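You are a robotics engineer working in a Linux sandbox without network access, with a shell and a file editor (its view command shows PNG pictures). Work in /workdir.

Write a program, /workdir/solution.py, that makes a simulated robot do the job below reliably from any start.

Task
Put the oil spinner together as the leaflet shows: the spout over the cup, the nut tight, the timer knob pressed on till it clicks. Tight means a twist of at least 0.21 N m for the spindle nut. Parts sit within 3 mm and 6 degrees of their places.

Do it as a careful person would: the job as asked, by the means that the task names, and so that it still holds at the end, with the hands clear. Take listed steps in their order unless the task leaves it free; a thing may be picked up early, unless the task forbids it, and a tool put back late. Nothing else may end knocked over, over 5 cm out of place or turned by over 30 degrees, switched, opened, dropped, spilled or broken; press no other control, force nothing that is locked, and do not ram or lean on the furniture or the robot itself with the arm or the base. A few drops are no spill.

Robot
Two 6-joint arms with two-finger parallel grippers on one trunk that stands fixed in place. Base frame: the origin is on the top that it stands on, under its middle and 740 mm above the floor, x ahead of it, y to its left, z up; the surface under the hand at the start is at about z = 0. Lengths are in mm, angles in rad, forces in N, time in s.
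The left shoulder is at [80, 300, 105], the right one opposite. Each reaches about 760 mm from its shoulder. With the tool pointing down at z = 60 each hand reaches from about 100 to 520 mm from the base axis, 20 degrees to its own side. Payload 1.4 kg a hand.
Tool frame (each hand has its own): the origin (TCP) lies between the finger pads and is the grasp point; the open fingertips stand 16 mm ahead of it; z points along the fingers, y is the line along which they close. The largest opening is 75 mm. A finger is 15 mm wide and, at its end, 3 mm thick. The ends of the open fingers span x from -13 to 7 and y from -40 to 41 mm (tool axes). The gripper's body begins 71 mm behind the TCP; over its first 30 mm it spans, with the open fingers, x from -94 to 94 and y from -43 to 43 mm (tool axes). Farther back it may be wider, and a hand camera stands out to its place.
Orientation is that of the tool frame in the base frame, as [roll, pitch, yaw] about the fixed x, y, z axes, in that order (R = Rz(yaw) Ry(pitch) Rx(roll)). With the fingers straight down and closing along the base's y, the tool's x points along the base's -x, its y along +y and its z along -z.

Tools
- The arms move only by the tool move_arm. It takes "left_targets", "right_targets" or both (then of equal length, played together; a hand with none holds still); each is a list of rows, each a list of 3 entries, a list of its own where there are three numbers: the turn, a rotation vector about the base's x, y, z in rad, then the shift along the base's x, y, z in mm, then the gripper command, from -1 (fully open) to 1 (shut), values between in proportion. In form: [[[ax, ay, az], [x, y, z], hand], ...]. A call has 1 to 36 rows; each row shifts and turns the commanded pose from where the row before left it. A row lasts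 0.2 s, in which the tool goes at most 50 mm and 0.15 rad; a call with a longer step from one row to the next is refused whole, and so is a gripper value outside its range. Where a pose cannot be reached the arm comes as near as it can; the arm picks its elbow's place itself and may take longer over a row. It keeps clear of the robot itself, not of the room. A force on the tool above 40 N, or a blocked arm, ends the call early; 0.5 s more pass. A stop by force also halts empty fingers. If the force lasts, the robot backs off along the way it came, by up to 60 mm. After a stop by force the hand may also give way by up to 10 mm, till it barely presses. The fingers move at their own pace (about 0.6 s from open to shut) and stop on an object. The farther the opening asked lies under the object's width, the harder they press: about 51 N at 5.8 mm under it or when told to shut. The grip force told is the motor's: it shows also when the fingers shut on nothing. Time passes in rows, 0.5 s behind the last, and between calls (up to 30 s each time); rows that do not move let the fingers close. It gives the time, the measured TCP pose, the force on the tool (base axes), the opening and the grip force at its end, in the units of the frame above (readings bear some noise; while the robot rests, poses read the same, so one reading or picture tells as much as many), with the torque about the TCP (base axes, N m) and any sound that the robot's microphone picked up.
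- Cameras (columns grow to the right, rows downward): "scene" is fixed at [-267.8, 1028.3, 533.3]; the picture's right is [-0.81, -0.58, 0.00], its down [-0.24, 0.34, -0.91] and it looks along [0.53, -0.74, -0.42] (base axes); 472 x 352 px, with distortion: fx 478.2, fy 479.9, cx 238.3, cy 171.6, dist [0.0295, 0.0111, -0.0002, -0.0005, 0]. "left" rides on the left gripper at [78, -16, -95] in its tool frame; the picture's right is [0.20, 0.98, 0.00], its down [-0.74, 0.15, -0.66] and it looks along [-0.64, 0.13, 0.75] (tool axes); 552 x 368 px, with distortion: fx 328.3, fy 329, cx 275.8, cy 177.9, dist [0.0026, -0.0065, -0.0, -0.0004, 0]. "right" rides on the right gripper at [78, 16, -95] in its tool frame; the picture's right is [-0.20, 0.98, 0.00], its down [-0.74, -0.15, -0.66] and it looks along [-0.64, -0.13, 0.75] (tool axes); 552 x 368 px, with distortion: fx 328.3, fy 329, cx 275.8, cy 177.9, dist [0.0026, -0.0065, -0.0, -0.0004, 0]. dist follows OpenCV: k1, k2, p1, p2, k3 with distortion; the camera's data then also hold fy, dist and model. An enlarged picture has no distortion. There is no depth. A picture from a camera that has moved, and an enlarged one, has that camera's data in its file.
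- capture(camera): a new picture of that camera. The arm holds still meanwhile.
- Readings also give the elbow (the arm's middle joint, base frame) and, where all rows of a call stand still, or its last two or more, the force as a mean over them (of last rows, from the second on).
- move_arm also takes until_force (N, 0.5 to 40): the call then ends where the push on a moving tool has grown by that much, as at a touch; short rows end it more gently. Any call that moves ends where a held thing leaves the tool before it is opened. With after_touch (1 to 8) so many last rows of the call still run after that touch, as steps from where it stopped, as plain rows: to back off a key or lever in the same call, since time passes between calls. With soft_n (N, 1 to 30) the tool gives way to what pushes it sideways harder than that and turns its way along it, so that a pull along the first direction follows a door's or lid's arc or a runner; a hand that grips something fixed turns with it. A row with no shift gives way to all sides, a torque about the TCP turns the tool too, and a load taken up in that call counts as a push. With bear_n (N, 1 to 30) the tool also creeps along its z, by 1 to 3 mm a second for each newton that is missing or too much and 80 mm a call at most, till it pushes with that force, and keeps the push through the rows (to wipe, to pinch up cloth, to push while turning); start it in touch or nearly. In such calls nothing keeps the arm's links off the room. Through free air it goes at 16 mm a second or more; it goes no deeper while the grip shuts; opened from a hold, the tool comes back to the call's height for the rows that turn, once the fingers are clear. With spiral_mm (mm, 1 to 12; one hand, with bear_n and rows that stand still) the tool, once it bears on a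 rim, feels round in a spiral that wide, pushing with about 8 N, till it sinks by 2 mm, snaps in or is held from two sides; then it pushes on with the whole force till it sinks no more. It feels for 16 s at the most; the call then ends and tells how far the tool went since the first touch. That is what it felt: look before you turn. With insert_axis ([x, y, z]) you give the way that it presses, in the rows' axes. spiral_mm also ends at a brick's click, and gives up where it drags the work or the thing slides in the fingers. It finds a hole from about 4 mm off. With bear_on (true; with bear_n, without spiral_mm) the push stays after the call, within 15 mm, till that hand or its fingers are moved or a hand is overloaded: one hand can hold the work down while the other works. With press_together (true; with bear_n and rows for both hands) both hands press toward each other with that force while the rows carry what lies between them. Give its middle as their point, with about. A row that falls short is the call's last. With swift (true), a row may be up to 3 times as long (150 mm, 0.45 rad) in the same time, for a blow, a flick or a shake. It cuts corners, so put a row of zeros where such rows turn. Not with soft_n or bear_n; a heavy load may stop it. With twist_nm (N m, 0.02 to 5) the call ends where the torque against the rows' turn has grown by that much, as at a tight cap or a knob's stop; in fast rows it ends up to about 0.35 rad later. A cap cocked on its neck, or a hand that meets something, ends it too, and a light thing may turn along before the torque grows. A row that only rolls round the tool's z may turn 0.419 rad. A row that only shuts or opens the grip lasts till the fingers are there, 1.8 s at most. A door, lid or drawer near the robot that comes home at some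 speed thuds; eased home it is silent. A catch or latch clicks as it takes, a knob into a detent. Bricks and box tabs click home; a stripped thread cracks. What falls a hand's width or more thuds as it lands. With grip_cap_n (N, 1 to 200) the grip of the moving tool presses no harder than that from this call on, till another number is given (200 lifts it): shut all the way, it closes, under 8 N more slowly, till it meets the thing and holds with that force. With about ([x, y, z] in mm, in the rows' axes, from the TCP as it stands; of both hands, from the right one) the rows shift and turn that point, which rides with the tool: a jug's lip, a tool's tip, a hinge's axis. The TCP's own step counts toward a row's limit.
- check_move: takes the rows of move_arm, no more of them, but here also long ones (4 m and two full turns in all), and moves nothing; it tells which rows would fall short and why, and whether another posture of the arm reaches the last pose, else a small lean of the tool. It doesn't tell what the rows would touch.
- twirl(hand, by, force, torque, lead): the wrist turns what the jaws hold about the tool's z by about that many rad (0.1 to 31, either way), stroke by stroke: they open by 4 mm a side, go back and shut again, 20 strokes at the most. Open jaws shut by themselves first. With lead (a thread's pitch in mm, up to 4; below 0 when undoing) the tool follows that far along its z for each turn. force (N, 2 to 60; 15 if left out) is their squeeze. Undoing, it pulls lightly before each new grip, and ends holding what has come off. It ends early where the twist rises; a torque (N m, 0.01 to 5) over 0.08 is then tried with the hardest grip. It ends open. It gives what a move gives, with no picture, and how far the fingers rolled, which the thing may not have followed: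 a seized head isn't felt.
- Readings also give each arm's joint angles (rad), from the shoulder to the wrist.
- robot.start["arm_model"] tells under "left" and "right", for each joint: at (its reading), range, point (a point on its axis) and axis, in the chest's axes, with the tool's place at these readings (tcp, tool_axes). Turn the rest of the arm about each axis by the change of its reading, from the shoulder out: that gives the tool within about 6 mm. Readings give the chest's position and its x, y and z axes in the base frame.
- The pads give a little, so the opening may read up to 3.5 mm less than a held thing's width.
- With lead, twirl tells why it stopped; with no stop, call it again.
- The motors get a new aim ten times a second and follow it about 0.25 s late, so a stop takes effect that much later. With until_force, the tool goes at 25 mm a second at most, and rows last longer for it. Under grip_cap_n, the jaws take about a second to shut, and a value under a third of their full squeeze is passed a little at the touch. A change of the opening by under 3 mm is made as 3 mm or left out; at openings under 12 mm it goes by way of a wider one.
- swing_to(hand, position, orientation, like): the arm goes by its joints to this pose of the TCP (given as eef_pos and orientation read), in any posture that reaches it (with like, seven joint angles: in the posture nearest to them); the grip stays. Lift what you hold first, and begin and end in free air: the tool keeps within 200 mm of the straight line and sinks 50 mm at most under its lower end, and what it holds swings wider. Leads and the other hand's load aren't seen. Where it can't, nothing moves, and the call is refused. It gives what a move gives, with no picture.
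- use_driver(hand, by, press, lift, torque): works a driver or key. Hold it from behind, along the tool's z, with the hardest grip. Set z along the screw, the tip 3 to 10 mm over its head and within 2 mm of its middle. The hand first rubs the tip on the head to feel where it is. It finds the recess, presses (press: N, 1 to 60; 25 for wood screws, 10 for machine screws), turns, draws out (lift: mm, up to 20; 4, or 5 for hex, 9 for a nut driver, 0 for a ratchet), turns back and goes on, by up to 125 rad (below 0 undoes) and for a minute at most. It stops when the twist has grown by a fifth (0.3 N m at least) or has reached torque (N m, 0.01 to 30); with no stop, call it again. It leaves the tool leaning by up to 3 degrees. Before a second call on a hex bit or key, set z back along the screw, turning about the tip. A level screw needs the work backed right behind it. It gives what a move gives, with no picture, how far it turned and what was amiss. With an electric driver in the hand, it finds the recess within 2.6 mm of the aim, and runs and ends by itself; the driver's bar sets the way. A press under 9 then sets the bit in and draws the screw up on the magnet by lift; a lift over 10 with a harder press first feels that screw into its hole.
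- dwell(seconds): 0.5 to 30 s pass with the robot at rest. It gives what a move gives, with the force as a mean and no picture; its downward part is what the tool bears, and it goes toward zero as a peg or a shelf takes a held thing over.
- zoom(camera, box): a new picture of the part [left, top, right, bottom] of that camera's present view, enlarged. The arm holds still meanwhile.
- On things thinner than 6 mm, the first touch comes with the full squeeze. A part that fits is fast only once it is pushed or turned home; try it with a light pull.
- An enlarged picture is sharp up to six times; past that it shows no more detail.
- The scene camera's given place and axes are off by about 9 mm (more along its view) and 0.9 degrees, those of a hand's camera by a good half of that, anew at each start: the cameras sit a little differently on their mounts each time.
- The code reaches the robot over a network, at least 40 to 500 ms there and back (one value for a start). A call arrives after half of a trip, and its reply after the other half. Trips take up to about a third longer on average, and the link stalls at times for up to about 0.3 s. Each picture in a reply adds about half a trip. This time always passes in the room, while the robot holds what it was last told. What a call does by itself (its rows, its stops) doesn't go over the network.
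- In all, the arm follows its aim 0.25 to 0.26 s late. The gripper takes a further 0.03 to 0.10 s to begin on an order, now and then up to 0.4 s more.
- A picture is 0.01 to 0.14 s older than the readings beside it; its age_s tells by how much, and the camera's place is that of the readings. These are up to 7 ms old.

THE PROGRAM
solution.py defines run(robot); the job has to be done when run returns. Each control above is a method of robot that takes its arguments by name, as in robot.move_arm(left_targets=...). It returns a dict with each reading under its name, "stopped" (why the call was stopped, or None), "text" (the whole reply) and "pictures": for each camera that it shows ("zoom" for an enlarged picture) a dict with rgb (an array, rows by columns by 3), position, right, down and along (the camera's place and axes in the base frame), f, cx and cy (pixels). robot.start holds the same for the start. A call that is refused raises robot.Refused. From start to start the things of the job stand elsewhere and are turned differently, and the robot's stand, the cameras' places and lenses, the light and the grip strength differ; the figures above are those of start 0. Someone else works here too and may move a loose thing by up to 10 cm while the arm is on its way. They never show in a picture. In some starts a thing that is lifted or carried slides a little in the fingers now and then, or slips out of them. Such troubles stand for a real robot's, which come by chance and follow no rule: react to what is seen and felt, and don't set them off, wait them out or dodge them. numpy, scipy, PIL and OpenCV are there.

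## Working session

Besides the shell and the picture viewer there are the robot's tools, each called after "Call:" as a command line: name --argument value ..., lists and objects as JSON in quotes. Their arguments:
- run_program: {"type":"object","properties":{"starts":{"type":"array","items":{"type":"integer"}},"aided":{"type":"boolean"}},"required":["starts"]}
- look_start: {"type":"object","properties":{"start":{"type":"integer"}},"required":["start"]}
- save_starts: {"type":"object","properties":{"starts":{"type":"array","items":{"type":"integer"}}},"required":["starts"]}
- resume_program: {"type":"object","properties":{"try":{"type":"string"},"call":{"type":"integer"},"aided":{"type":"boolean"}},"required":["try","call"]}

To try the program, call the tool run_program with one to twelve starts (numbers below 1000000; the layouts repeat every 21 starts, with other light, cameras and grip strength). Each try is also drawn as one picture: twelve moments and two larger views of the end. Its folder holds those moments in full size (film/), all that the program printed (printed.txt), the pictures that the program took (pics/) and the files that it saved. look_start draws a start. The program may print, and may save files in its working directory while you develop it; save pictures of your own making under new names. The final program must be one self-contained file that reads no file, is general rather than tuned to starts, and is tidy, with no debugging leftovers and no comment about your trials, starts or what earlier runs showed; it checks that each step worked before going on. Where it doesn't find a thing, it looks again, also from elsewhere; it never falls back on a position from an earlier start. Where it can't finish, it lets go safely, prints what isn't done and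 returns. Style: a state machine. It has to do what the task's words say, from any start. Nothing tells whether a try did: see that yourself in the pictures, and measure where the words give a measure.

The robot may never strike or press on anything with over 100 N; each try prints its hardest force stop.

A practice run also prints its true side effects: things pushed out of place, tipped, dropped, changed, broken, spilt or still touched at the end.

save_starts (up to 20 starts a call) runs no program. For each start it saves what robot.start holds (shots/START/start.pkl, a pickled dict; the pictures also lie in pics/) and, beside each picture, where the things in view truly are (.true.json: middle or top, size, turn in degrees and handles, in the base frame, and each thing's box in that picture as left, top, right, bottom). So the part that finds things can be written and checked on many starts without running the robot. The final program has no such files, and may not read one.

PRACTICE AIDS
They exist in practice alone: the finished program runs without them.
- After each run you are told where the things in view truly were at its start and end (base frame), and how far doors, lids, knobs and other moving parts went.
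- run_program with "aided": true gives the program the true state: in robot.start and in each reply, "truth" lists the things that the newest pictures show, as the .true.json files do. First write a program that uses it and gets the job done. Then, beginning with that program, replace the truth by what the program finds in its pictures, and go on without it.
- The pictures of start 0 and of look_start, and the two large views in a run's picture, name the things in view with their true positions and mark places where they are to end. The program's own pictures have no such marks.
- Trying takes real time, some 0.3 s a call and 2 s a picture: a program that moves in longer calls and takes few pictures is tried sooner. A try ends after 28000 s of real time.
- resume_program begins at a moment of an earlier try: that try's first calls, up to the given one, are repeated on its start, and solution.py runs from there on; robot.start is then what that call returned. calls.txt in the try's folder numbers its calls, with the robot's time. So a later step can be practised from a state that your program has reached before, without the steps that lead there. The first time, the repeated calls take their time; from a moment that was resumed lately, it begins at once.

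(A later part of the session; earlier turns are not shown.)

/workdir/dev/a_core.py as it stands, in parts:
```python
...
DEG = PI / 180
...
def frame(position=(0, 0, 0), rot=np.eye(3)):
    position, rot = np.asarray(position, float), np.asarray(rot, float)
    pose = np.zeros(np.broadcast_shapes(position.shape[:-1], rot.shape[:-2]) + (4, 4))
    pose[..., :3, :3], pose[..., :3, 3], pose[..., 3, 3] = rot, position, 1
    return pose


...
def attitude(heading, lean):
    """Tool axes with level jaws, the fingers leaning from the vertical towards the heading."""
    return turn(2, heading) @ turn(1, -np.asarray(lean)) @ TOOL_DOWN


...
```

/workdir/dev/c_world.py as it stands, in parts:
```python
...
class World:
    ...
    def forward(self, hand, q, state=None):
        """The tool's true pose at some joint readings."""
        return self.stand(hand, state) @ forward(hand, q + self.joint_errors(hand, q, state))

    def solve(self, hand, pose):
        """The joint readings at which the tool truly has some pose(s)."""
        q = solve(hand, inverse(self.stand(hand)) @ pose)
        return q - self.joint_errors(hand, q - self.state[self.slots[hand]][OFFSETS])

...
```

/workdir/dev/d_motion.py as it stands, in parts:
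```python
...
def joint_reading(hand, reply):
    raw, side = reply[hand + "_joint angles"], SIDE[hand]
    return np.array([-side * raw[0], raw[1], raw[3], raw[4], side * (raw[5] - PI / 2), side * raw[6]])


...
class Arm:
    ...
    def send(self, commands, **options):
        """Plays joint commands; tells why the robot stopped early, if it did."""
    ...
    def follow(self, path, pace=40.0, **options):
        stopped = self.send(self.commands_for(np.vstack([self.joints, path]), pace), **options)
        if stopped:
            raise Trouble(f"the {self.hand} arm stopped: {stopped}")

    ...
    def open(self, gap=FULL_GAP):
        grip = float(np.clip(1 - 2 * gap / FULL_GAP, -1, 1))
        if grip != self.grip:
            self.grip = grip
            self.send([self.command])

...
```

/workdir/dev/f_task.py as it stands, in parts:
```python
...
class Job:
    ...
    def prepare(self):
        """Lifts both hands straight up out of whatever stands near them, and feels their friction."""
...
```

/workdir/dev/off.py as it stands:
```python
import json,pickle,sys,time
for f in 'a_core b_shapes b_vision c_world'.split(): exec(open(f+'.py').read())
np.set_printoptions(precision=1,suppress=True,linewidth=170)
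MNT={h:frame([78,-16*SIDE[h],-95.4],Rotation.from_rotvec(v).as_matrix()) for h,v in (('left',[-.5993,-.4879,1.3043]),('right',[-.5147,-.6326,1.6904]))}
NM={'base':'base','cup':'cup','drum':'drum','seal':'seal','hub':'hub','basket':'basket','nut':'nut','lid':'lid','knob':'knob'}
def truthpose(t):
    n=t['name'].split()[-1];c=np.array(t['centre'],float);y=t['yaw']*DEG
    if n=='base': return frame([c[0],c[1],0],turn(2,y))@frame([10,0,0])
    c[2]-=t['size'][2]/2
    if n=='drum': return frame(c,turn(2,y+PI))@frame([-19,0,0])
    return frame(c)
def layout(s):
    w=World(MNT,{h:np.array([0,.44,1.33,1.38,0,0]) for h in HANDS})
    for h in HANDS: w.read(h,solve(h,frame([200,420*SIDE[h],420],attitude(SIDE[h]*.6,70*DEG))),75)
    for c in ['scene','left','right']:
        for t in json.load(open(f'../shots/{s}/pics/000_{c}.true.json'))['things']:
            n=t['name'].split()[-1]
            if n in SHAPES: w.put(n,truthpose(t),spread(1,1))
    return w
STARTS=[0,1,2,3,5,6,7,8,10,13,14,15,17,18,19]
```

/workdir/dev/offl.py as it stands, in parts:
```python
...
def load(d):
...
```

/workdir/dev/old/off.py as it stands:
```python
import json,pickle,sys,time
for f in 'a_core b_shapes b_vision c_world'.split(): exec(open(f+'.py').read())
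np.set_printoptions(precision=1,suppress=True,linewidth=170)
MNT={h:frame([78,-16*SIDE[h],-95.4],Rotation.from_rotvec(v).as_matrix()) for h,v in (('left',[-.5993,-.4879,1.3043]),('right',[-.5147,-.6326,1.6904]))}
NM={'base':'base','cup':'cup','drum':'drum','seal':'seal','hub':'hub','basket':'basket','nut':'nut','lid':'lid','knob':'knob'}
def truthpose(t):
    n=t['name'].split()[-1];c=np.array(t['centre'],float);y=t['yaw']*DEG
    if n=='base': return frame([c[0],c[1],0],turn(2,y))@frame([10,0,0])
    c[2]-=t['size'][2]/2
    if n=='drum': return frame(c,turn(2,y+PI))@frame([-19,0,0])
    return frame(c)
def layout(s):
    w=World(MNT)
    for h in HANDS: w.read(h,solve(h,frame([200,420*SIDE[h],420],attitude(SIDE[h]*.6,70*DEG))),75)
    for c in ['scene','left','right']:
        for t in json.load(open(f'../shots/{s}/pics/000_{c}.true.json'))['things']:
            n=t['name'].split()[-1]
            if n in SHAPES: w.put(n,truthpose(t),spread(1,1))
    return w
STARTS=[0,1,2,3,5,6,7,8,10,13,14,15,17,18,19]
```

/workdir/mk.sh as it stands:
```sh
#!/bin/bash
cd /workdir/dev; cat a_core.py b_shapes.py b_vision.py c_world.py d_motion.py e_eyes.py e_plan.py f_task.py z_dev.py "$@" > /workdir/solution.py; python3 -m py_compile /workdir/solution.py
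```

Call:
run_program --starts '[0,3,17,8]' --aided true

```text
start 0: the program ran to its end; ended at 438 s after 234 calls; force stops 0; side effects: none; picture: runs/013_start0/film.png
truly, at the start (base frame, mm): spinner motor base middle [305.0, 169.0, 111.0], turned 4.0 degrees; steel drum middle [441.0, 545.0, 72.0], turned 77.0 degrees; perforated basket middle [278.0, -90.0, 43.0], turned -90.0 degrees; rubber seal middle [236.0, 507.0, 14.0], turned -103.0 degrees; brass hub middle [166.0, 448.0, 12.0], turned -12.0 degrees; oil cup middle [283.0, 607.0, 36.0], turned 72.0 degrees; clear lid middle [518.0, -175.0, 38.0], turned 60.0 degrees; spindle nut middle [110.0, -65.0, 12.0], turned 103.0 degrees; timer knob middle [82.0, 470.0, 11.0], turned 141.0 degrees; basket board middle [370.0, -140.0, 4.0], turned -90.0 degrees; drum board middle [358.0, 507.0, 4.0], turned -90.0 degrees; leaflet middle [645.0, 180.0, 133.0], turned -90.0 degrees
truly, at the end (base frame, mm): spinner motor base middle [291.0, 187.0, 111.0], turned -8.0 degrees; steel drum middle [278.0, 183.0, 149.0], turned 8.0 degrees; perforated basket middle [278.0, -90.0, 43.0], turned -90.0 degrees; rubber seal middle [236.0, 507.0, 14.0], turned -103.0 degrees; brass hub middle [166.0, 448.0, 12.0], turned -12.0 degrees; oil cup middle [171.0, 204.0, 36.0], turned 63.0 degrees; clear lid middle [518.0, -175.0, 38.0], turned 60.0 degrees; spindle nut middle [110.0, -65.0, 12.0], turned 103.0 degrees; timer knob middle [82.0, 470.0, 11.0], turned 141.0 degrees
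real 329s (robot 286) cpu 42 calls 234 pics 78
left to do ['drum', 'seal', 'hub', 'basket', 'nut', 'lid', 'knob'] {'drum': 7}

start 3: the program ran to its end; ended at 416 s after 206 calls; force stops 0; side effects: os drum is still touched; picture: runs/013_start3/film.png
truly, at the start (base frame, mm): spinner motor base middle [291.0, -102.0, 111.0], turned 160.0 degrees; steel drum middle [439.0, 193.0, 72.0], turned -87.0 degrees; perforated basket middle [218.0, -547.0, 43.0], turned -172.0 degrees; rubber seal middle [135.0, 212.0, 6.0], turned 142.0 degrees; brass hub middle [240.0, 158.0, 16.0], turned -121.0 degrees; oil cup middle [280.0, 314.0, 36.0], turned -172.0 degrees; clear lid middle [516.0, -547.0, 36.0], turned -179.0 degrees; spindle nut middle [127.0, -366.0, 12.0], turned 17.0 degrees; timer knob middle [89.0, 76.0, 11.0], turned -57.0 degrees; drum board middle [370.0, 200.0, 4.0], turned -90.0 degrees; basket board middle [363.0, -486.0, 4.0], turned -85.0 degrees; leaflet middle [645.0, -120.0, 133.0], turned -90.0 degrees; orange t-shirt middle [206.0, 468.0, 34.0], its own corners (two of the hem, then the upper outer ends) [[250.0, 454.0, 1.0], [194.0, 451.0, 2.0], [102.0, 446.0, 1.0], [254.0, 519.0, 1.0]], the middle of its top edge [169.0, 472.0, 55.0], 19% lying open; folded blue t-shirt middle [600.0, 505.0, 31.0], turned -89.0 degrees; folded blue t-shirt middle [610.0, 509.0, 10.0], turned -91.0 degrees
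truly, at the end (base frame, mm): spinner motor base middle [291.0, -102.0, 111.0], turned 160.0 degrees; steel drum middle [137.0, 85.0, 100.0], turned -120.0 degrees; perforated basket middle [218.0, -547.0, 43.0], turned -172.0 degrees; brass hub middle [240.0, 158.0, 16.0], turned -121.0 degrees; oil cup middle [405.0, -143.0, 36.0], turned -55.0 degrees; clear lid middle [516.0, -547.0, 36.0], turned -179.0 degrees; spindle nut middle [127.0, -366.0, 12.0], turned 17.0 degrees; timer knob middle [59.0, 17.0, 11.0], turned -35.0 degrees
real 312s (robot 266) cpu 45 calls 206 pics 71
left to do ['drum', 'seal', 'hub', 'basket', 'nut', 'lid', 'knob'] {'drum': 7}

start 17: the program ran to its end; ended at 386 s after 242 calls; force stops 0; side effects: none; picture: runs/013_start17/film.png
truly, at the start (base frame, mm): spinner motor base middle [246.0, -15.0, 111.0], turned 159.0 degrees; steel drum middle [471.0, 299.0, 72.0], turned -175.0 degrees; perforated basket middle [232.0, -324.0, 43.0], turned -46.0 degrees; rubber seal middle [217.0, 289.0, 14.0], turned 62.0 degrees; brass hub middle [288.0, 289.0, 16.0], turned -92.0 degrees; oil cup middle [277.0, 385.0, 36.0], turned -92.0 degrees; clear lid middle [536.0, -364.0, 38.0], turned -81.0 degrees; spindle nut middle [205.0, -479.0, 20.0], turned -132.0 degrees; timer knob middle [212.0, 368.0, 19.0], turned 152.0 degrees; drum board middle [363.0, 296.0, 4.0], turned -92.0 degrees; basket board middle [360.0, -351.0, 4.0], turned -89.0 degrees; orange t-shirt middle [206.0, 568.0, 34.0], its own corners (two of the hem, then the upper outer ends) [[250.0, 554.0, 1.0], [194.0, 551.0, 2.0], [102.0, 546.0, 1.0], [254.0, 619.0, 1.0]], the middle of its top edge [169.0, 572.0, 55.0], 19% lying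 open; leaflet middle [645.0, -20.0, 133.0], turned -90.0 degrees; folded blue t-shirt middle [600.0, 605.0, 31.0], turned -89.0 degrees; folded blue t-shirt middle [610.0, 609.0, 10.0], turned -91.0 degrees
truly, at the end (base frame, mm): spinner motor base middle [246.0, -15.0, 111.0], turned 159.0 degrees; steel drum middle [531.0, 278.0, 72.0], turned -154.0 degrees; perforated basket middle [232.0, -324.0, 43.0], turned -46.0 degrees; rubber seal middle [217.0, 289.0, 14.0], turned 62.0 degrees; brass hub middle [288.0, 289.0, 16.0], turned -92.0 degrees; oil cup middle [360.0, -59.0, 36.0], turned -130.0 degrees; clear lid middle [536.0, -364.0, 38.0], turned -81.0 degrees; spindle nut middle [205.0, -479.0, 20.0], turned -132.0 degrees; timer knob middle [212.0, 368.0, 19.0], turned 152.0 degrees; basket board middle [360.0, -351.0, 4.0], turned -89.0 degrees; orange t-shirt middle [206.0, 568.0, 34.0], its own corners (two of the hem, then the upper outer ends) [[250.0, 554.0, 1.0], [194.0, 551.0, 2.0], [102.0, 546.0, 1.0], [254.0, 619.0, 1.0]], the middle of its top edge [169.0, 572.0, 55.0], 19% lying open; drum board middle [363.0, 296.0, 4.0], turned -92.0 degrees
real 290s (robot 268) cpu 21 calls 242 pics 84
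left to do ['drum', 'seal', 'hub', 'basket', 'nut', 'lid', 'knob'] {'base': 1, 'cup': 4, 'drum': 7}

start 8: the program ran to its end; ended at 629 s after 402 calls; force stops 0; side effects: none; picture: runs/013_start8/film.png
truly, at the start (base frame, mm): spinner motor base middle [370.0, 180.0, 111.0], turned -90.0 degrees; steel drum middle [437.0, 496.0, 72.0], turned -89.0 degrees; perforated basket middle [195.0, -94.0, 43.0], turned -5.0 degrees; rubber seal middle [213.0, 376.0, 14.0], turned -179.0 degrees; brass hub middle [98.0, 444.0, 8.0], turned 110.0 degrees; oil cup middle [217.0, 600.0, 36.0], turned -136.0 degrees; clear lid middle [489.0, -181.0, 38.0], turned 177.0 degrees; spindle nut middle [193.0, -219.0, 20.0], turned 117.0 degrees; timer knob middle [217.0, 487.0, 19.0], turned 134.0 degrees; basket board middle [325.0, -166.0, 4.0], turned -91.0 degrees; drum board middle [367.0, 506.0, 4.0], turned -89.0 degrees; leaflet middle [645.0, 180.0, 133.0], turned -90.0 degrees
truly, at the end (base frame, mm): spinner motor base middle [370.0, 180.0, 111.0], turned -90.0 degrees; steel drum middle [370.0, 194.0, 149.0], turned -90.0 degrees; perforated basket middle [195.0, -94.0, 43.0], turned -5.0 degrees; rubber seal middle [370.0, 174.0, 115.0], turned 67.0 degrees; brass hub middle [98.0, 444.0, 8.0], turned 110.0 degrees; oil cup middle [370.0, 302.0, 36.0], turned 104.0 degrees; clear lid middle [489.0, -181.0, 38.0], turned 177.0 degrees; spindle nut middle [193.0, -219.0, 20.0], turned 117.0 degrees; timer knob middle [217.0, 487.0, 19.0], turned 134.0 degrees; drum board middle [367.0, 506.0, 4.0], turned -89.0 degrees
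real 485s (robot 440) cpu 45 calls 402 pics 133
left to do ['hub', 'basket', 'nut', 'lid', 'knob'] {'cup': 1, 'seal': 1, 'hub': 7}
```

```bash
cd /workdir; cat > lg.sh <<'E'
#!/bin/bash
# lg.sh run [from-pattern] : condensed log
f=$(ls -d /workdir/runs/$1)/log.txt
if [ -n "$2" ]; then sed -n "/$2/,/${3:-^real}/p" $f; else cat $f; fi | { if [ -z "$V" ]; then grep -v -E '^  #[0-9]+[lr] [a-z]+ q[0-9. sn/-]+ +(err.*)?$|^  mount|^gap'; else cat; fi; } | cut -c1-${W:-170}
E
chmod +x lg.sh; ./lg.sh 013_start0 "== fetch cup"
```

```text
== fetch cup #41 t102 left lean 40 m22 rest None
== carry cup #58 t125
align [ 0.9  4.1 -1.1  0.4 -0.1 -0.1] doubt 0.41
  #77r knob q0.40 s0 n25 4/4 REJ 
align [-0.1 -0.7 -1.  -0.   0.2  0. ] doubt 0.33
== lower cup #78 t157
descend 8 [-0.4 -2.3 -0.  -0.3  0.2  0.2] F[0.4 0.3 1.6] T[ 4.  1. -2.]
touch 2.5 lag 0.7 [ 0.6 -2.1  6.2 -0.2 -0.1  0.2] F[-0.6  1.   2. ] T[ 4.  7. -3.]
touch 5.0 lag -0.1 [-0.2 -1.7  2.9 -0.1 -0.1  0.1] F[0.  0.9 2. ] T[ 4.  0. -2.]
touch 7.5 lag 0.0 [ 0.7 -0.4  0.5  0.4 -0.1 -0. ] F[-0.6 -0.4  3.8] T[-4.  3.  0.]
touch 10.0 lag 2.4 [ 0.2 -1.4  0.4 -0.2 -0.2  0.1] F[0.5 0.7 4.3] T[ 5.  9. -4.]
touch 12.5 lag 3.8 [ 2.3 -0.8 -0.7  0.1 -0.5  0. ] F[-3.3  1.6  8.9] T[ 4. -5.  7.]
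lowered [ 4.  -1.  -0.2  0.2 -0.9  0.7]
== check cup #89 t172
CHECK cup True [ 1.6 -1.5  1.2 -0.5  0.3 -0.2]
== choose cup #91 t174
  spout False
  spout False
  spout True
== fetch drum #101 t202 left lean 50 m13 rest None
== carry drum #119 t228
align [-0.3  0.8 -0.4  0.1 -0.1 -0.2] doubt 1.10
align [-0.5  0.4  0.6 -0.1 -0.   0.4] doubt 0.71
== lower drum #141 t266
descend 32 [ 0.1 -1.3  1.6  0.  -0.2 -0.3] F[ 1.  -1.6 -1.4] T[-26.  15.   3.]
  #148l lid q0.63 s30 n70 6/8/6 REJ 
align [-2.8  5.  -2.2  0.6  0.4  0.2] doubt 0.84
  #150r drum q0.82 s27 n148 9/9/8/5 REJ 
align [-1.2 -0.2  0.4 -0.  -0.2  0.6] doubt 0.39
align [-0.2  0.8  0.3  0.2 -0.1  0.3] doubt 0.37
descend 8 [ 1.2 -1.1  3.5 -0.2 -0.  -0.2] F[-0.4 -0.8 -1.6] T[-21.  19.   4.]
touch 2.5 lag 1.2 [ 1.  -0.7 10.  -0.3 -0.1 -0.2] F[-0.9 -0.7 -0.1] T[-8. 38. 10.]
touch 5.0 lag 4.1 [ 1.3 -1.  10.4 -0.5 -0.2 -0.2] F[-2.6 -0.2  4.5] T[29. 78. 18.]
lowered [ 0.4 -0.6 10.3 -0.4 -0.2 -0.1]
== check drum #169 t306
CHECK drum True [ 0.8  0.3  1.2  0.7 -3.9  3.2]
CHECK drum True [ 1.1  0.3  2.7  0.8 -3.8  3.3]
CHECK drum True [ 1.2  0.3  2.5  0.7 -3.9  3. ]
drum: it does not sit right
== recover drum #177 t327
== choose drum #178 t328
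== fetch drum #181 t332 left lean 50 m13 rest None
  #189l lid q0.33 s30 n58 1/3/5 REJ 
  #194l lid q0.05 s0 n62 0/0/1 REJ 
  #201l drum q0.31 s2 n27 2/-/5 REJ 
  #202l drum q0.26 s1 n31 2/-/4 REJ 
drum: it did not come along
== recover drum #202 t365
== choose drum #205 t370
  #207l base q0.14 s2 n105 2/0/-/-/0/1/0/0 REJ 
  #207l cup q0.16 s4 n85 0/4 REJ 
  #207l hub q0.42 s1 n29 2/8 REJ 
  #208 move_arm STOP None ["left hand out of reach, approached as far as the arm can: row 15 (row 15: the arm can't take that pose from this posture; short by 9.0 mm and 
drum: the left arm stopped: out of reach
== recover drum #208 t386
== choose drum #209 t387
  #211l base q0.17 s6 n19 2/0 REJ 
  #213l base q0.15 s5 n73 1/3/-/-/-/1 REJ 
  #213l drum q0.42 s4 n25 -/-/4 REJ 
  #217l base q0.23 s4 n109 1/0/6/1/2/2/0/0 REJ 
  #217l cup q0.12 s6 n88 0/2 REJ 
  #217l drum q0.14 s9 n67 1/-/2/2 REJ 
  #218 move_arm STOP None ['left hand out of reach, approached as far as the arm can: row 5 (row 5: joint 6 at its end (1 is at the shoulder); short by 6.0 mm and 0.052 r
drum: the left arm stopped: out of reach
== recover drum #218 t404
== choose drum #219 t405
  #221l base q0.20 s3 n72 2/0/4/2/2/1 REJ 
  #221l cup q0.22 s8 n21 0/4 REJ 
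  #221l drum q0.29 s5 n93 3/3/3/3 REJ 
  #223l base q0.13 s2 n37 1/2 REJ 
  #223l cup q0.03 s0 n21 0/0 REJ 
  #223l drum q0.23 s4 n18 -/-/2 REJ 
  #225l base q0.20 s7 n112 1/0/5/2/3/1/0/0 REJ 
  #225l cup q0.12 s6 n86 0/2 REJ 
  #225l drum q0.14 s3 n112 2/0/1/2 REJ 
  #227l base q0.09 s1 n83 2/-/0/-/0/-/0/0 REJ 
  #227l cup q0.07 s5 n91 0/1 REJ 
  #229l base q0.04 s0 n141 1/0/0/1/0/0/0/0 REJ 
  #229l cup q0.02 s0 n109 0/0 REJ 
  #230 move_arm STOP None ['left hand out of reach, approached as far as the arm can: row 7 (row 7: joint 4 at its end (1 is at the shoulder); short by 3.0 mm and 0.017 r
drum: the left arm stopped: out of reach
== recover drum #230 t430
== choose drum #231 t430
  #232 move_arm STOP None ['left hand out of reach, approached as far as the arm can: row 9 (row 9: joint 4, 6 at its end (1 is at the shoulder); short by 7.0 mm and 0.01
drum: the left arm stopped: out of reach
== recover drum #232 t433
== choose drum #232 t433
  #233 move_arm STOP None ["left hand out of reach, approached as far as the arm can: row 4 (row 4: the arm can't take that pose from this posture; short by 14.0 mm and 0
drum: the left arm stopped: out of reach
== finish drum #233 t435
  #234 move_arm STOP None ['left hand out of reach, approached as far as the arm can: row 7 (row 7: joint 4 at its end (1 is at the shoulder); short by 13.0 mm and 0.052 
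the left arm stopped: out of reach
Not done: drum, seal, hub, basket, nut, lid, knob
real 329s (robot 286) cpu 42 calls 234 pics 78
```

View /workdir/runs/013_start0/film.png

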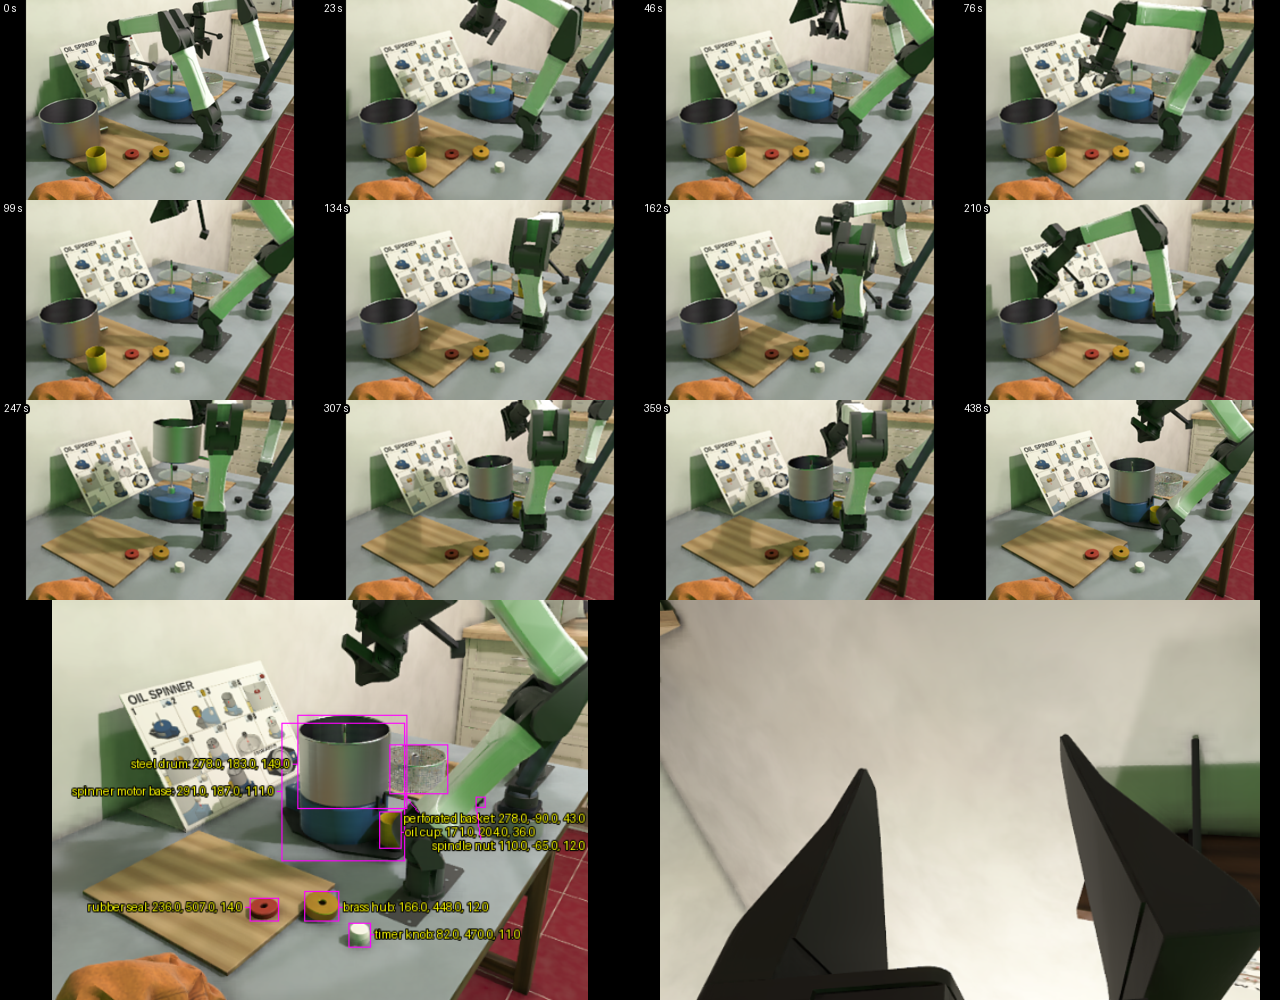

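```bash
cd /workdir; ./lg.sh 013_start8 "== fetch cup" | grep -v "REJ" | head -150
```

```text
== fetch cup #47 t123 left lean 45 m15 rest None
== carry cup #66 t150
align [0.8 2.1 0.4 0.4 0.4 0.7] doubt 1.02
align [-0.7  2.1  0.2  0.6  0.2 -1.4] doubt 1.07
align [11.3 -8.5 -7.2 -4.6 -3.5 -0. ] doubt 1.63
align [-4.1 26.9 -3.4 10.  -8.5  8. ] doubt 0.96
cup: it does not line up
== recover cup #114 t214
== carry cup #115 t217
align [ 0.9 -2.   0.6 -0.4 -0.2 -0.4] doubt 0.38
align [ 1.6 -4.3 -1.1 -0.5 -0.3 -1.6] doubt 0.35
align [ 0.6 -1.5  0.9 -0.2 -0.1 -0.3] doubt 0.32
align [ 0.7 -2.2 -0.4 -0.4 -0.1 -0.1] doubt 0.31
align [ 0.3  0.7  0.6 -0.1  0.   0.4] doubt 0.38
== lower cup #154 t265
descend 8 [-0.4  1.4 -0.2  0.1  0.1  0.4] F[0.3 0.3 0.7] T[2. 2. 7.]
touch 2.5 lag 1.7 [-0.4  1.5  7.   0.1  0.1  0.4] F[ 0.1 -0.7  1.7] T[-1.  9.  6.]
touch 5.0 lag 1.8 [ 3.4  2.1  4.8  0.4 -1.   0.3] F[0.6 0.6 4.8] T[ 2.  0. -1.]
touch 7.5 lag -1.0 [ 5.  -0.7 -0.6 -0.1 -1.   0.3] F[-0.1  0.   3. ] T[-6.  4. -1.]
touch 10.0 lag 0.9 [ 0.6 -0.7 -1.3 -0.2 -0.4  0.6] F[-3.2 -1.3  0.6] T[-7.  8. -3.]
touch 12.5 lag 1.2 [ 1.4  0.7 -3.5  0.1  0.2 -0. ] F[-0.8  1.1  6.7] T[-6.  5.  1.]
touch 15.0 lag 2.9 [ 0.3  0.9 -4.3  0.2 -0.   0.3] F[-1.7 -0.4  6.8] T[-2. 12.  0.]
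lowered [ 0.1  3.3 -2.1  0.7  0.  -0. ]
== check cup #166 t283
CHECK cup True [-0.2 -0.5  2.6 -0.3  0.5 -0.1]
== choose cup #168 t285
  spout True
== fetch drum #174 t299 left lean 45 m16 rest None
== carry drum #187 t320
align [ 1.  -0.6  2.5  0.5 -0.2 -0.5] doubt 1.13
align [ 1.2 -1.1  0.7 -0.  -0.2 -0.3] doubt 0.66
align [ 0.  -0.7  1.  -0.  -0.1  0.2] doubt 0.66
== lower drum #215 t362
descend 32 [-0.5 -0.5 -1.2 -0.   0.3 -0. ] F[ 1.  -0.3 -1.7] T[-25.  19.   1.]
align [ 0.6 -2.5 -2.2 -0.3 -0.2  0.4] doubt 0.55
align [-0.7  0.7 -1.   0.   0.1  0.7] doubt 0.50
align [ 0.6 -0.7 -1.8 -0.5  0.1  0.1] doubt 0.46
descend 8 [-0.  -0.1  0.3 -0.2  0.2  0. ] F[ 2.8 -0.6 -2. ] T[-24.  24.  -3.]
touch 2.5 lag 0.0 [ 0.7 -0.1  5.8 -0.1  0.2 -0.1] F[ 0.6 -1.  -2. ] T[-27.  23.   0.]
touch 5.0 lag 1.1 [-1.6  0.6  4.5  0.2  0.1  0.1] F[ 0.6 -2.  -1.3] T[-19.  25.  13.]
touch 7.5 lag 2.6 [ 0.4  0.1  3.2  0.1 -0.   0.1] F[ 0.2  1.  -1. ] T[-8. 23. 12.]
lowered [-0.2 -0.3  2.2 -0.   0.   0.2]
== check drum #240 t398
CHECK drum True [-0.4 -0.6 -5.3  1.6  0.1 -3.1]
== choose drum #242 t404
== fetch seal #246 t413 left lean 25 m11 rest None
== carry seal #266 t442
align [ 1.1 -1.4 -0.4 -1.2 -0.9  0.5] doubt 0.20
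align [-3.2 -1.6 -0.4 -0.3  0.3  0.6] doubt 0.19
align [-1.3 -0.6 -1.8 -0.3  0.3  0.5] doubt 0.18
align [-1.  -2.5 -1.6 -0.6  0.1 -0.1] doubt 0.19
align [ 1.6  0.9  2.8  0.4 -0.4 -0.2] doubt 0.18
align [ 2.   1.8  2.   0.3 -0.3 -1.3] doubt 0.18
seal: it does not line up
== recover seal #307 t494
== carry seal #307 t494
align [-0.6 -3.1 -1.4 -0.3  0.1  0.5] doubt 0.19
align [ 0.   0.3 -1.9  0.  -0.  -0.5] doubt 0.18
== lower seal #324 t513
descend 104.0 [-0.3  0.8  0.5  0.2 -0.   0.2] F[1.7 0.  1.6] T[-1.  7.  0.]
descend 24 [ 0.3 -1.1  0.8  0.2 -0.1 -0.2] F[1.6 0.5 1.8] T[-2.  2. -5.]
lowered [ 0.4 -1.1 24.8  0.2 -0.2 -0.3]
== check seal #332 t527
CHECK seal True [-0.4  0.7  1.7 -0.4 -0.1 -0.3]
== choose seal #334 t531
== fetch hub #338 t541 left lean 25 m12 rest None
  #343 move_arm STOP None ["left hand out of reach, approached as far as the arm can: row 2 (row 2: the arm would meet the robot's body; short by 3.0 mm and 0.017 rad)"]
hub: the left arm stopped: out of reach
== recover hub #343 t547
== choose hub #345 t550
== fetch hub #347 t553 left lean 25 m12 rest None
  #352 move_arm STOP None ["left hand out of reach, approached as far as the arm can: row 1 (row 1: the arm would meet the robot's body; short by 8.0 mm and 0.052 rad)"]
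hub: the left arm stopped: out of reach
== recover hub #352 t559
== choose hub #354 t562
== fetch hub #356 t564 left lean 25 m12 rest None
  #361 move_arm STOP None ["left hand out of reach, approached as far as the arm can: row 1 (row 1: the arm would meet the robot's body; short by 7.0 mm and 0.035 rad)"]
hub: the left arm stopped: out of reach
== recover hub #361 t571
== choose hub #363 t574
== fetch hub #365 t576 left lean 25 m12 rest None
  #370 move_arm STOP None ["left hand out of reach, approached as far as the arm can: row 1 (row 1: the arm would meet the robot's body; short by 7.0 mm and 0.035 rad)"]
hub: the left arm stopped: out of reach
== recover hub #370 t583
== choose hub #372 t586
== fetch hub #374 t588 left lean 25 m12 rest None
  #381 move_arm STOP None ["left hand out of reach, approached as far as the arm can: row 1 (row 1: the arm would meet the robot's body; short by 4.0 mm and 0.0 rad)"]
hub: the left arm stopped: out of reach
== recover hub #381 t597
== choose hub #383 t600
== fetch hub #385 t602 left lean 25 m12 rest None
  #390 move_arm STOP None ["left hand out of reach, approached as far as the arm can: row 1 (row 1: the arm would meet the robot's body; short by 7.0 mm and 0.017 rad)"]
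hub: the left arm stopped: out of reach
== recover hub #390 t609
== choose hub #392 t612
== fetch hub #394 t614 left lean 25 m12 rest None
  #399 move_arm STOP None ["left hand out of reach, approached as far as the arm can: row 2 (row 2: the arm would meet the robot's body; short by 4.0 mm and 0.017 rad)"]
hub: the left arm stopped: out of reach
== finish hub #399 t622
  #402 move_arm STOP None ['left hand out of reach, approached as far as the arm can: row 18 (row 18: joint 4 at its end (1 is at the shoulder); short by 13.0 mm and 0.07
the left arm stopped: out of reach
Not done: hub, basket, nut, lid, knob
real 485s (robot 440) cpu 45 calls 402 pics 133
```

```bash
cd /workdir; ./lg.sh 013_start3 "== fetch cup" | grep -v "REJ" | head -70; echo; ./lg.sh 013_start17 | grep -v "REJ" | head -90
```

```text
== fetch cup #81 t203 left lean 25 m20 rest [230.  50.   4.]
== set_down cup #99 t229
touch 2.5 lag 0.6 [-3.3  1.   6.4  0.2  0.4  0. ] F[ 0.5 -0.6  0.8] T[3. 5. 1.]
touch 5.0 lag 0.4 [-2.9  0.2  3.6  0.   0.3  0.1] F[-0.1  0.1  0.6] T[2. 3. 2.]
touch 7.5 lag -0.1 [-1.8  1.1  0.6  0.1  0.1 -0. ] F[-0.8 -0.1  1. ] T[ 5. -1. -5.]
touch 10.0 lag 1.8 [-2.7  0.5  0.   0.1  0.2  0. ] F[-1.  -0.1  2.4] T[4. 3. 5.]
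touch 12.5 lag 2.2 [-6.7  2.6 -1.9  0.5  1.1  0.1] F[-0.6 -0.2  2.9] T[2. 4. 0.]
touch 15.0 lag 3.8 [-6.4  4.8 -2.8  0.8  1.2 -0.2] F[ 0.  -0.8  5.2] T[10. -9. -4.]
== choose cup #114 t257
== fetch cup #117 t266 right lean 5 m22 rest None
== carry cup #136 t294
align [ 3.3  2.3 -0.2  0.5 -0.4  0. ] doubt 0.79
align [-0.2  0.   2.  -0.1  0.4 -0.1] doubt 0.35
== lower cup #164 t337
descend 8 [-3.6 -1.8  5.  -0.7  0.9  0.4] F[-0.1  0.4  0.7] T[-2.  0.  1.]
touch 2.5 lag -1.1 [-3.3 -1.7  9.4 -0.7  0.9  0.3] F[-0.2 -0.1  1.2] T[-2.  1. -1.]
touch 5.0 lag 0.6 [-4.7 -1.8  8.6 -0.8  1.   0.2] F[0.4 0.1 0.7] T[-5.  1.  4.]
touch 7.5 lag 2.1 [-3.3 -3.2  7.5 -0.8  1.   0.5] F[ 1.  -0.5  2.4] T[-8. -5. -3.]
touch 10.0 lag 2.6 [-2.8 -0.2  5.6 -0.7  0.5  0.4] F[0.5 0.1 6.2] T[ 1. -7. -1.]
lowered [-1.4 -1.2  5.8 -0.8  0.4  0.4]
== check cup #174 t351
CHECK cup True [ 1.5  0.7  2.5 -0.1 -0.4 -0.3]
== choose cup #176 t353
  spout True
== fetch drum #182 t366 left lean 50 m9 rest None
== carry drum #196 t390
drum: the left arm cannot reach there
== recover drum #203 t407
== carry drum #203 t407
drum: it cannot be seated as it is held
== recover drum #203 t407
== carry drum #203 t407
drum: it cannot be seated as it is held
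== recover drum #203 t407
== set_down drum #203 t407
drum: the arm cannot set it down there
== recover drum #203 t407
== set_down drum #203 t407
drum: the arm cannot set it down there
== recover drum #203 t407
== set_down drum #203 t407
drum: the arm cannot set it down there
== recover drum #203 t407
== set_down drum #203 t407
drum: the arm cannot set it down there
== finish drum #203 t407
the left arm finds no way back
Not done: drum, seal, hub, basket, nut, lid, knob
real 312s (robot 266) cpu 45 calls 206 pics 71

== find_spinner base #6 t15
base: it is not to be seen
== recover base #29 t59
== choose base #29 t59
  #31l NEW base q0.60 s0 n130 4/7/7/7/6/2/6/6 [252.5 -12.4   0. ] err [15.8 -1.   0. ] tilt 0.0/0 yaw 2.9
cup: it is not to be seen
== recover cup #33 t64
== choose cup #33 t64
cup: it is not to be seen
== recover cup #49 t100
== choose cup #49 t100
  #59l NEW cup q0.77 s1 n78 7/9 [273.6 393.4   8. ] err [-3.6  7.9  0. ] tilt 1.0/0
== fetch cup #63 t132 left lean 15 m17 rest None
== carry cup #82 t161
align [-7.4  1.5  3.7 -0.2  4.6  0. ] doubt 0.94
align [-0.7 -0.9  4.9 -0.5  0.3 -3.2] doubt 0.78
align [ 7.6 -3.2 -2.2 -0.7 -1.3 -0.1] doubt 0.73
align [ 3.7 -1.6 -6.9 -0.6 -0.8  0.1] doubt 0.71
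align [ 1.1 -1.2  0.5 -0.3  0.  -2. ] doubt 0.67
cup: it does not line up
== recover cup #130 t213
== set_down cup #130 t213
touch 2.5 lag -3.2 [ 0.9  0.1  6.1 -0.1 -0.1  0.2] F[ 0.1 -0.6  0.7] T[-2.  3. -2.]
touch 5.0 lag 3.8 [-1.8 -1.8 10.6 -0.   0.   0.5] F[-2.3  1.3 -1.6] T[-3.  1.  0.]
== choose cup #141 t233
== fetch cup #143 t239 left lean 15 m17 rest None
cup: it is no longer where it lay
== recover cup #146 t242
== choose cup #147 t243
  #151l NEW cup q0.85 s1 n81 8/9 [347.8  99.8   0.8] err [1.6 0.6 0.8] tilt 0.6/0
  #153l NEW cup q0.86 s0 n81 8/9 [350.2 102.5   2.7] err [3.7 3.3 2.7] tilt 1.2/0
== fetch cup #156 t259 right lean 15 m17 rest None
== carry cup #176 t287
align [-2.7  0.8  1.3 -0.3  0.7  0.3] doubt 0.59
align [-0.9  1.9 -0.4  0.4  0.1 -1.3] doubt 0.59
align [-0.6  0.9 -1.2  0.4  0.2 -0.2] doubt 0.56
align [-1.1 -1.5 -0.7 -0.2  0.2 -0.2] doubt 0.54
align [-0.1  1.  -0.5  0.3  0.1 -0.2] doubt 0.55
== lower cup #214 t330
descend 8 [ 1.3 -0.8  0.  -0.3 -0.4  0.3] F[0.6 1.7 1.3] T[-5. -4. -5.]
touch 2.5 lag 2.5 [ 1.  -1.2  8.  -0.4 -0.3  0.4] F[1.4 1.3 2.7] T[-5. -2. -6.]
lowered [ 1.5 -1.   8.1 -0.3 -0.4  0.1]
== check cup #222 t340
CHECK cup True [-1.4 -2.   4.1 -0.3  0.2  0.3]
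== choose cup #224 t343
  #238l NEW drum q0.74 s1 n166 7/8/5/8 [514.4 268.3   9.9] err [ 0.2 -1.5  1.9] tilt 0.2/0 yaw -27.3
drum: its spout is not to be seen
== recover drum #240 t378
== choose drum #241 t380
drum: its spout is not to be seen
== recover drum #241 t380
== choose drum #241 t380
drum: its spout is not to be seen
== recover drum #241 t380
== choose drum #241 t380
drum: its spout is not to be seen
== recover drum #241 t380
== choose drum #241 t380
drum: its spout is not to be seen
== recover drum #241 t380
== choose drum #241 t380
drum: its spout is not to be seen
== recover drum #241 t380
== choose drum #241 t380
drum: its spout is not to be seen
== finish drum #241 t380
Not done: drum, seal, hub, basket, nut, lid, knob
real 290s (robot 268) cpu 21 calls 242 pics 84
left arm [  7.8  -3.4   3.8  11.2 -29.9 -29.6   0.    0.2  -0.2  -0.1   1.   -0. ]
right arm [ 0.1 -4.5  6.  21.9 -3.2  5.5  0.  -0.2 -0.6  0.8  0.2  0.1]
```

```bash
cd /workdir/dev; export OMP_NUM_THREADS=1; cat > t15.py <<'E'
from offl import *
def track(run,h):
    log=pickle.load(open(f'../runs/{run}/log.pkl','rb'))['log'];q=joint_reading(h,log[0][2]);P=forward(h,q);out=[]
    for n,(c,k,r) in enumerate(log):
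        if c!='move_arm': continue
        rows=k.get(h+'_targets');cs=[solve(h,P)]
        for row in rows or []:
            P=frame(P[:3,3]+row[1],Rotation.from_rotvec(row[0]).as_matrix()@P[:3,:3]);cs.append(solve(h,P))
        q2=joint_reading(h,r)
        out.append((n,np.array(cs),q,q2,r));q=q2
        if rows and (r['stopped'] or 'out of reach' in r['text']): break
    return out
if __name__=='__main__':
    np.set_printoptions(precision=0,formatter={'float':lambda x:f'{x:4.0f}'})
    for n,cs,q,q2,r in track(sys.argv[1],sys.argv[2]):
        if int(sys.argv[3])<=n<=int(sys.argv[4]) and (len(cs)>1 or abs(q2-q).max()>.0015): print(f'{n:3d} r{len(cs)-1:2d} dc',(cs[-1]-cs[0])*1e3,'dq',(q2-q)*1e3,'lag',(cs[-1]-q2)*1e3)
E
python3 t15.py 013_start8 left 262 332; grep -m3 -n "" ../runs/013_start8/calls.txt; python3 - <<'E'
import pickle
log=pickle.load(open('../runs/013_start8/log.pkl','rb'))['log']
print(log[343][2]['text'][:1500]);print(log[343][2].keys())
E
```

```text
262 r 4 dc [ -10  -34  -19  -39   -4    1] dq [  -7  -16   -4  -16   -1    6] lag [   1  -15   -4  -10  -10    9]
263 r 4 dc [   9   28   19   38    4  -22] dq [   7   11    4   14    1   -6] lag [   3    3   11   14   -8   -7]
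264 r 2 dc [   0    0    0    0    0    0] dq [   0    0    0    2    0   -3] lag [   3    3   11   12   -8   -4]
265 r 8 dc [  -5  -48 -181  180    1    9] dq [  -2  -33 -154  182   -1    3] lag [  -0  -12  -17   10   -6    2]
267 r26 dc [-697  681 -1247  316 -450 -1278] dq [-691  658 -1241  309 -442 -1263] lag [  -6   12  -22   16  -14  -12]
269 r 0 dc [   0    0    0    0    0    0] dq [  -2    1   -1    0    0   -2] lag [  -4   11  -21   16  -14  -10]
272 r 5 dc [  23  -58  111  -83  -25   -8] dq [   9  -26   76  -53  -24  -10] lag [  10  -22   13  -14  -15   -9]
273 r 4 dc [   5   -6    3   36   -0   23] dq [   7  -14    9    5   -6    3] lag [   7  -14    7   17   -9   12]
274 r 4 dc [ -14   31  -36  -26   17    0] dq [  -5    5  -16    0    4    2] lag [  -1   12  -13   -9    4   10]
275 r 4 dc [  14    3   37   -9    2  -21] dq [   7    0   18   -7    0   -2] lag [   5   15    6  -11    6   -9]
278 r 4 dc [ -18  -37   16  -17   20  -11] dq [  -7   -5   12  -13   12  -10] lag [  -6  -17   10  -16   13  -10]
279 r 4 dc [  -1   -5   -5   -2    7   -0] dq [   0   -2   -2    0   10   -6] lag [  -7  -20    7  -17   11   -4]
280 r 4 dc [  -1   -3    4   -2  -18   22] dq [  -2   -5    2   -4   -3    4] lag [  -5  -17   10  -15   -5   14]
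281 r 4 dc [   8   28   -9   34    4    2] dq [   4    0    2   10    0    2] lag [  -2   11   -1    9   -1   13]
284 r 4 dc [ -10    4  -26  -36   -8  -25] dq [  -6    7  -14   -6    0   -6] lag [  -6    8  -13  -21   -9   -5]
285 r 4 dc [   4  -28   37   -0   -4   23] dq [   2   -2    5   -2   -4    4] lag [  -3  -18   19  -20   -9   13]
286 r 4 dc [  -4   -1    4   32    1  -19] dq [  -2   -1   11    2    0   -2] lag [  -6  -18   12   11   -8   -4]
287 r 4 dc [   4    8  -36   -4    2    4] dq [   0    0    0    3    2    0] lag [  -2  -10  -24    3   -8    0]
290 r 4 dc [  -2   14   -7    3   -7  -14] dq [   0    0  -14   -2   -7   -7] lag [  -4    4  -17    8   -8   -7]
291 r 4 dc [  -2    6   36    6    8    8] dq [   0    0   14    5    0    2] lag [  -6   10    5   10   -0   -1]
292 r 4 dc [  -0    1  -36  -36    9   -8] dq [   0    1  -18   -6    4   -2] lag [  -7   10  -14  -20    5   -7]
293 r 4 dc [  -0    0   37   36  -17    6] dq [   0    0   16    8   -6    2] lag [  -7   10    8    8   -6   -2]
296 r 4 dc [  -1    3  -37  -37   19   19] dq [   0    4  -21   -7    4    0] lag [  -8    9   -8  -23    9   17]
297 r 4 dc [  -1  -18   39   24   -4    2] dq [  -3   -2   28    0    0    7] lag [  -6   -8    3    1    6   12]
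298 r 4 dc [  13   12  -40   11   -2  -24] dq [   7    0  -12    0   -2   -9] lag [  -1    5  -25   12    6   -3]
299 r 4 dc [ -15    6   -3    1    6   24] dq [  -7    2  -13    4    2    7] lag [  -9    9  -14    9   10   13]
302 r 4 dc [   4  -23   39  -15    5    2] dq [  -2   -2   20    0    3    2] lag [  -3  -13    4   -6   12   14]
303 r 4 dc [   8    7  -37  -17    2  -16] dq [   5    0  -16   -7    4   -2] lag [   0   -5  -17  -15   10   -0]
304 r 4 dc [ -14    9   36   37  -18    6] dq [  -7    0    9   10   -5    2] lag [  -7    3   10   11   -3    4]
305 r 4 dc [  15    7  -34  -36   19  -12] dq [   7    5  -13   -5    5   -4] lag [   1    5  -10  -20   11   -4]
308 r 4 dc [  -5   14  -48   71   14   41] dq [  -3    6  -33   33   14   18] lag [  -1   13  -25   18   10   18]
310 r 0 dc [   0    0    0    0    0    0] dq [   0    1   -5    4    0    2] lag [  -1   12  -20   14   10   16]
313 r 5 dc [   8  -40   79  -67  -33  -36] dq [   3  -10   52  -42  -14   -9] lag [   4  -18    7  -11   -9  -10]
314 r 4 dc [   2   -4  -14   36   -2   -7] dq [   0    0    0   15    0  -11] lag [   6  -22   -6   10  -11   -6]
315 r 4 dc [   2   -4  -17  -39   -2   23] dq [   4  -11   -5  -17   -7    2] lag [   3  -14  -19  -12   -6   15]
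316 r 4 dc [ -13   31   33   37   19    2] dq [  -5    0   16    9    2    2] lag [  -4   16   -2   16   11   14]
319 r 4 dc [  14    9  -41    2  -21  -32] dq [   5   16  -30   10   -2   -7] lag [   5   10  -12    8   -8  -11]
320 r 4 dc [ -14  -30   40  -39   -2   -4] dq [  -5   -5   19  -19   -2   -9] lag [  -4  -16    8  -12   -9   -6]
321 r 4 dc [  14   -2  -35   39   -0   24] dq [   7    0  -14   21   -2    2] lag [   3  -17  -12    6   -7   15]
322 r 4 dc [ -15   -1   37  -40   17    2] dq [  -6   -5   20  -21    4    3] lag [  -5  -14    5  -13    6   14]
325 r 8 dc [  -3  -39  125  -89    7   11] dq [  -1  -35  118  -86    7   11] lag [  -7  -18   12  -16    6   14]
328 r18 dc [  -3  -75  401 -324    4    8] dq [  -4  -79  402 -324    0    5] lag [  -6  -14   11  -16   10   17]
331 r 1 dc [   0    0    0    0    0    0] dq [   0    0    1   -4    0    0] lag [  -6  -14   10  -12   10   17]
332 r15 dc [  14  145 -567  453    3    2] dq [   7  117 -539  424    2    7] lag [   0   14  -19   17   11   12]
1:1 3.7 s move_arm
2:2 5.5 s move_arm
3:3 7.4 s move_arm
time: 547.3
left_eef_pos: [99.7, 454.4, 41.2]
left_orientation: [-3.087, 0.418, -0.517]
left_contact_force: [0.5, 0.2, 0.8]
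left_ft_torque: [-0.01, -0.02, 0.04]
left_finger_gap: 70.3
left_gripper_force: 0.0
left_joint angles: [-1.154, -0.51, 0.0, 2.524, 1.025, 1.979, 1.438]
left_elbow: [16.0, 200.0, 335.0]
left hand out of reach, approached as far as the arm can: row 2 (row 2: the arm would meet the robot's body; short by 3.0 mm and 0.017 rad)
right_eef_pos: [226.8, -368.7, 423.0]
right_orientation: [-3.138, 1.274, 2.742]
right_contact_force: [1.0, 0.6, -1.1]
right_ft_torque: [-0.05, -0.03, -0.03]
right_finger_gap: 75.0
right_gripper_force: 0.1
right_joint angles: [-0.34, -0.688, 0.0, 1.384, 1.173, 1.63, 0.017]
right_elbow: [-78.8, -250.9, 309.1]
left joints allow a turn about the tool's z of: [1.222, -0.175]
chest position: [-0.0, -0.1, 105.0]
chest axes: [[1.0, 0.0, 0.0], [0.0, 1.0, 0.0], [0.0, 0.0, 1.0]]
dict_keys(['stopped', 'text', 'time', 'left_eef_pos', 'left_orientation', 'left_contact_force', 'left_ft_torque', 'left_finger_gap', 'left_gripper_force', 'left_joint angles', 'left_elbow', 'left hand out of reach, approached as far as the arm can', 'right_eef_pos', 'right_orientation', 'right_contact_force', 'right_ft_torque', 'right_finger_gap', 'right_gripper_force', 'right_joint angles', 'right_elbow', "left joints allow a turn about the tool's z of", 'chest position', 'chest axes', 'truth', 'pictures'])
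```

```bash
cd /workdir/dev; cat > x1.py <<'E'
LIMIT=400
def MAIN(job):
    job.prepare();a=job.arms['left'];rec=[]
    a.follow(solve('left',frame([330,300,300],attitude(0.1,40*DEG)))[None],20)
    c0=a.command.copy()
    def go(d,rows=1,tag=''):
        a.send(np.linspace(a.command,c0+d,rows+1)[1:]);rec.append((tag,rows,(a.command-c0)*1e3,(a.joints-c0)*1e3,a.reply['left_eef_pos'],a.reply['left_orientation']))
    s=np.array([.5,1,1,1,1,1])*1e-3
    for v in list(range(0,30,3))+list(range(30,-30,-3))+list(range(-30,31,3)): go(v*s,1,'slow')
    for rows in (1,4,10):
        for v in (-20,20,-20,20,24,28,-24,-28): go(v*s,rows,'step')
    for k in range(6):
        for v in (20,-20): 
            d=a.command-c0;d[k]=v*s[k];go(d,4,'one')
    pickle.dump(rec,open('rec.pkl','wb'))
E
cd ..; ./mk.sh x1.py
```

```text
(no output)
```

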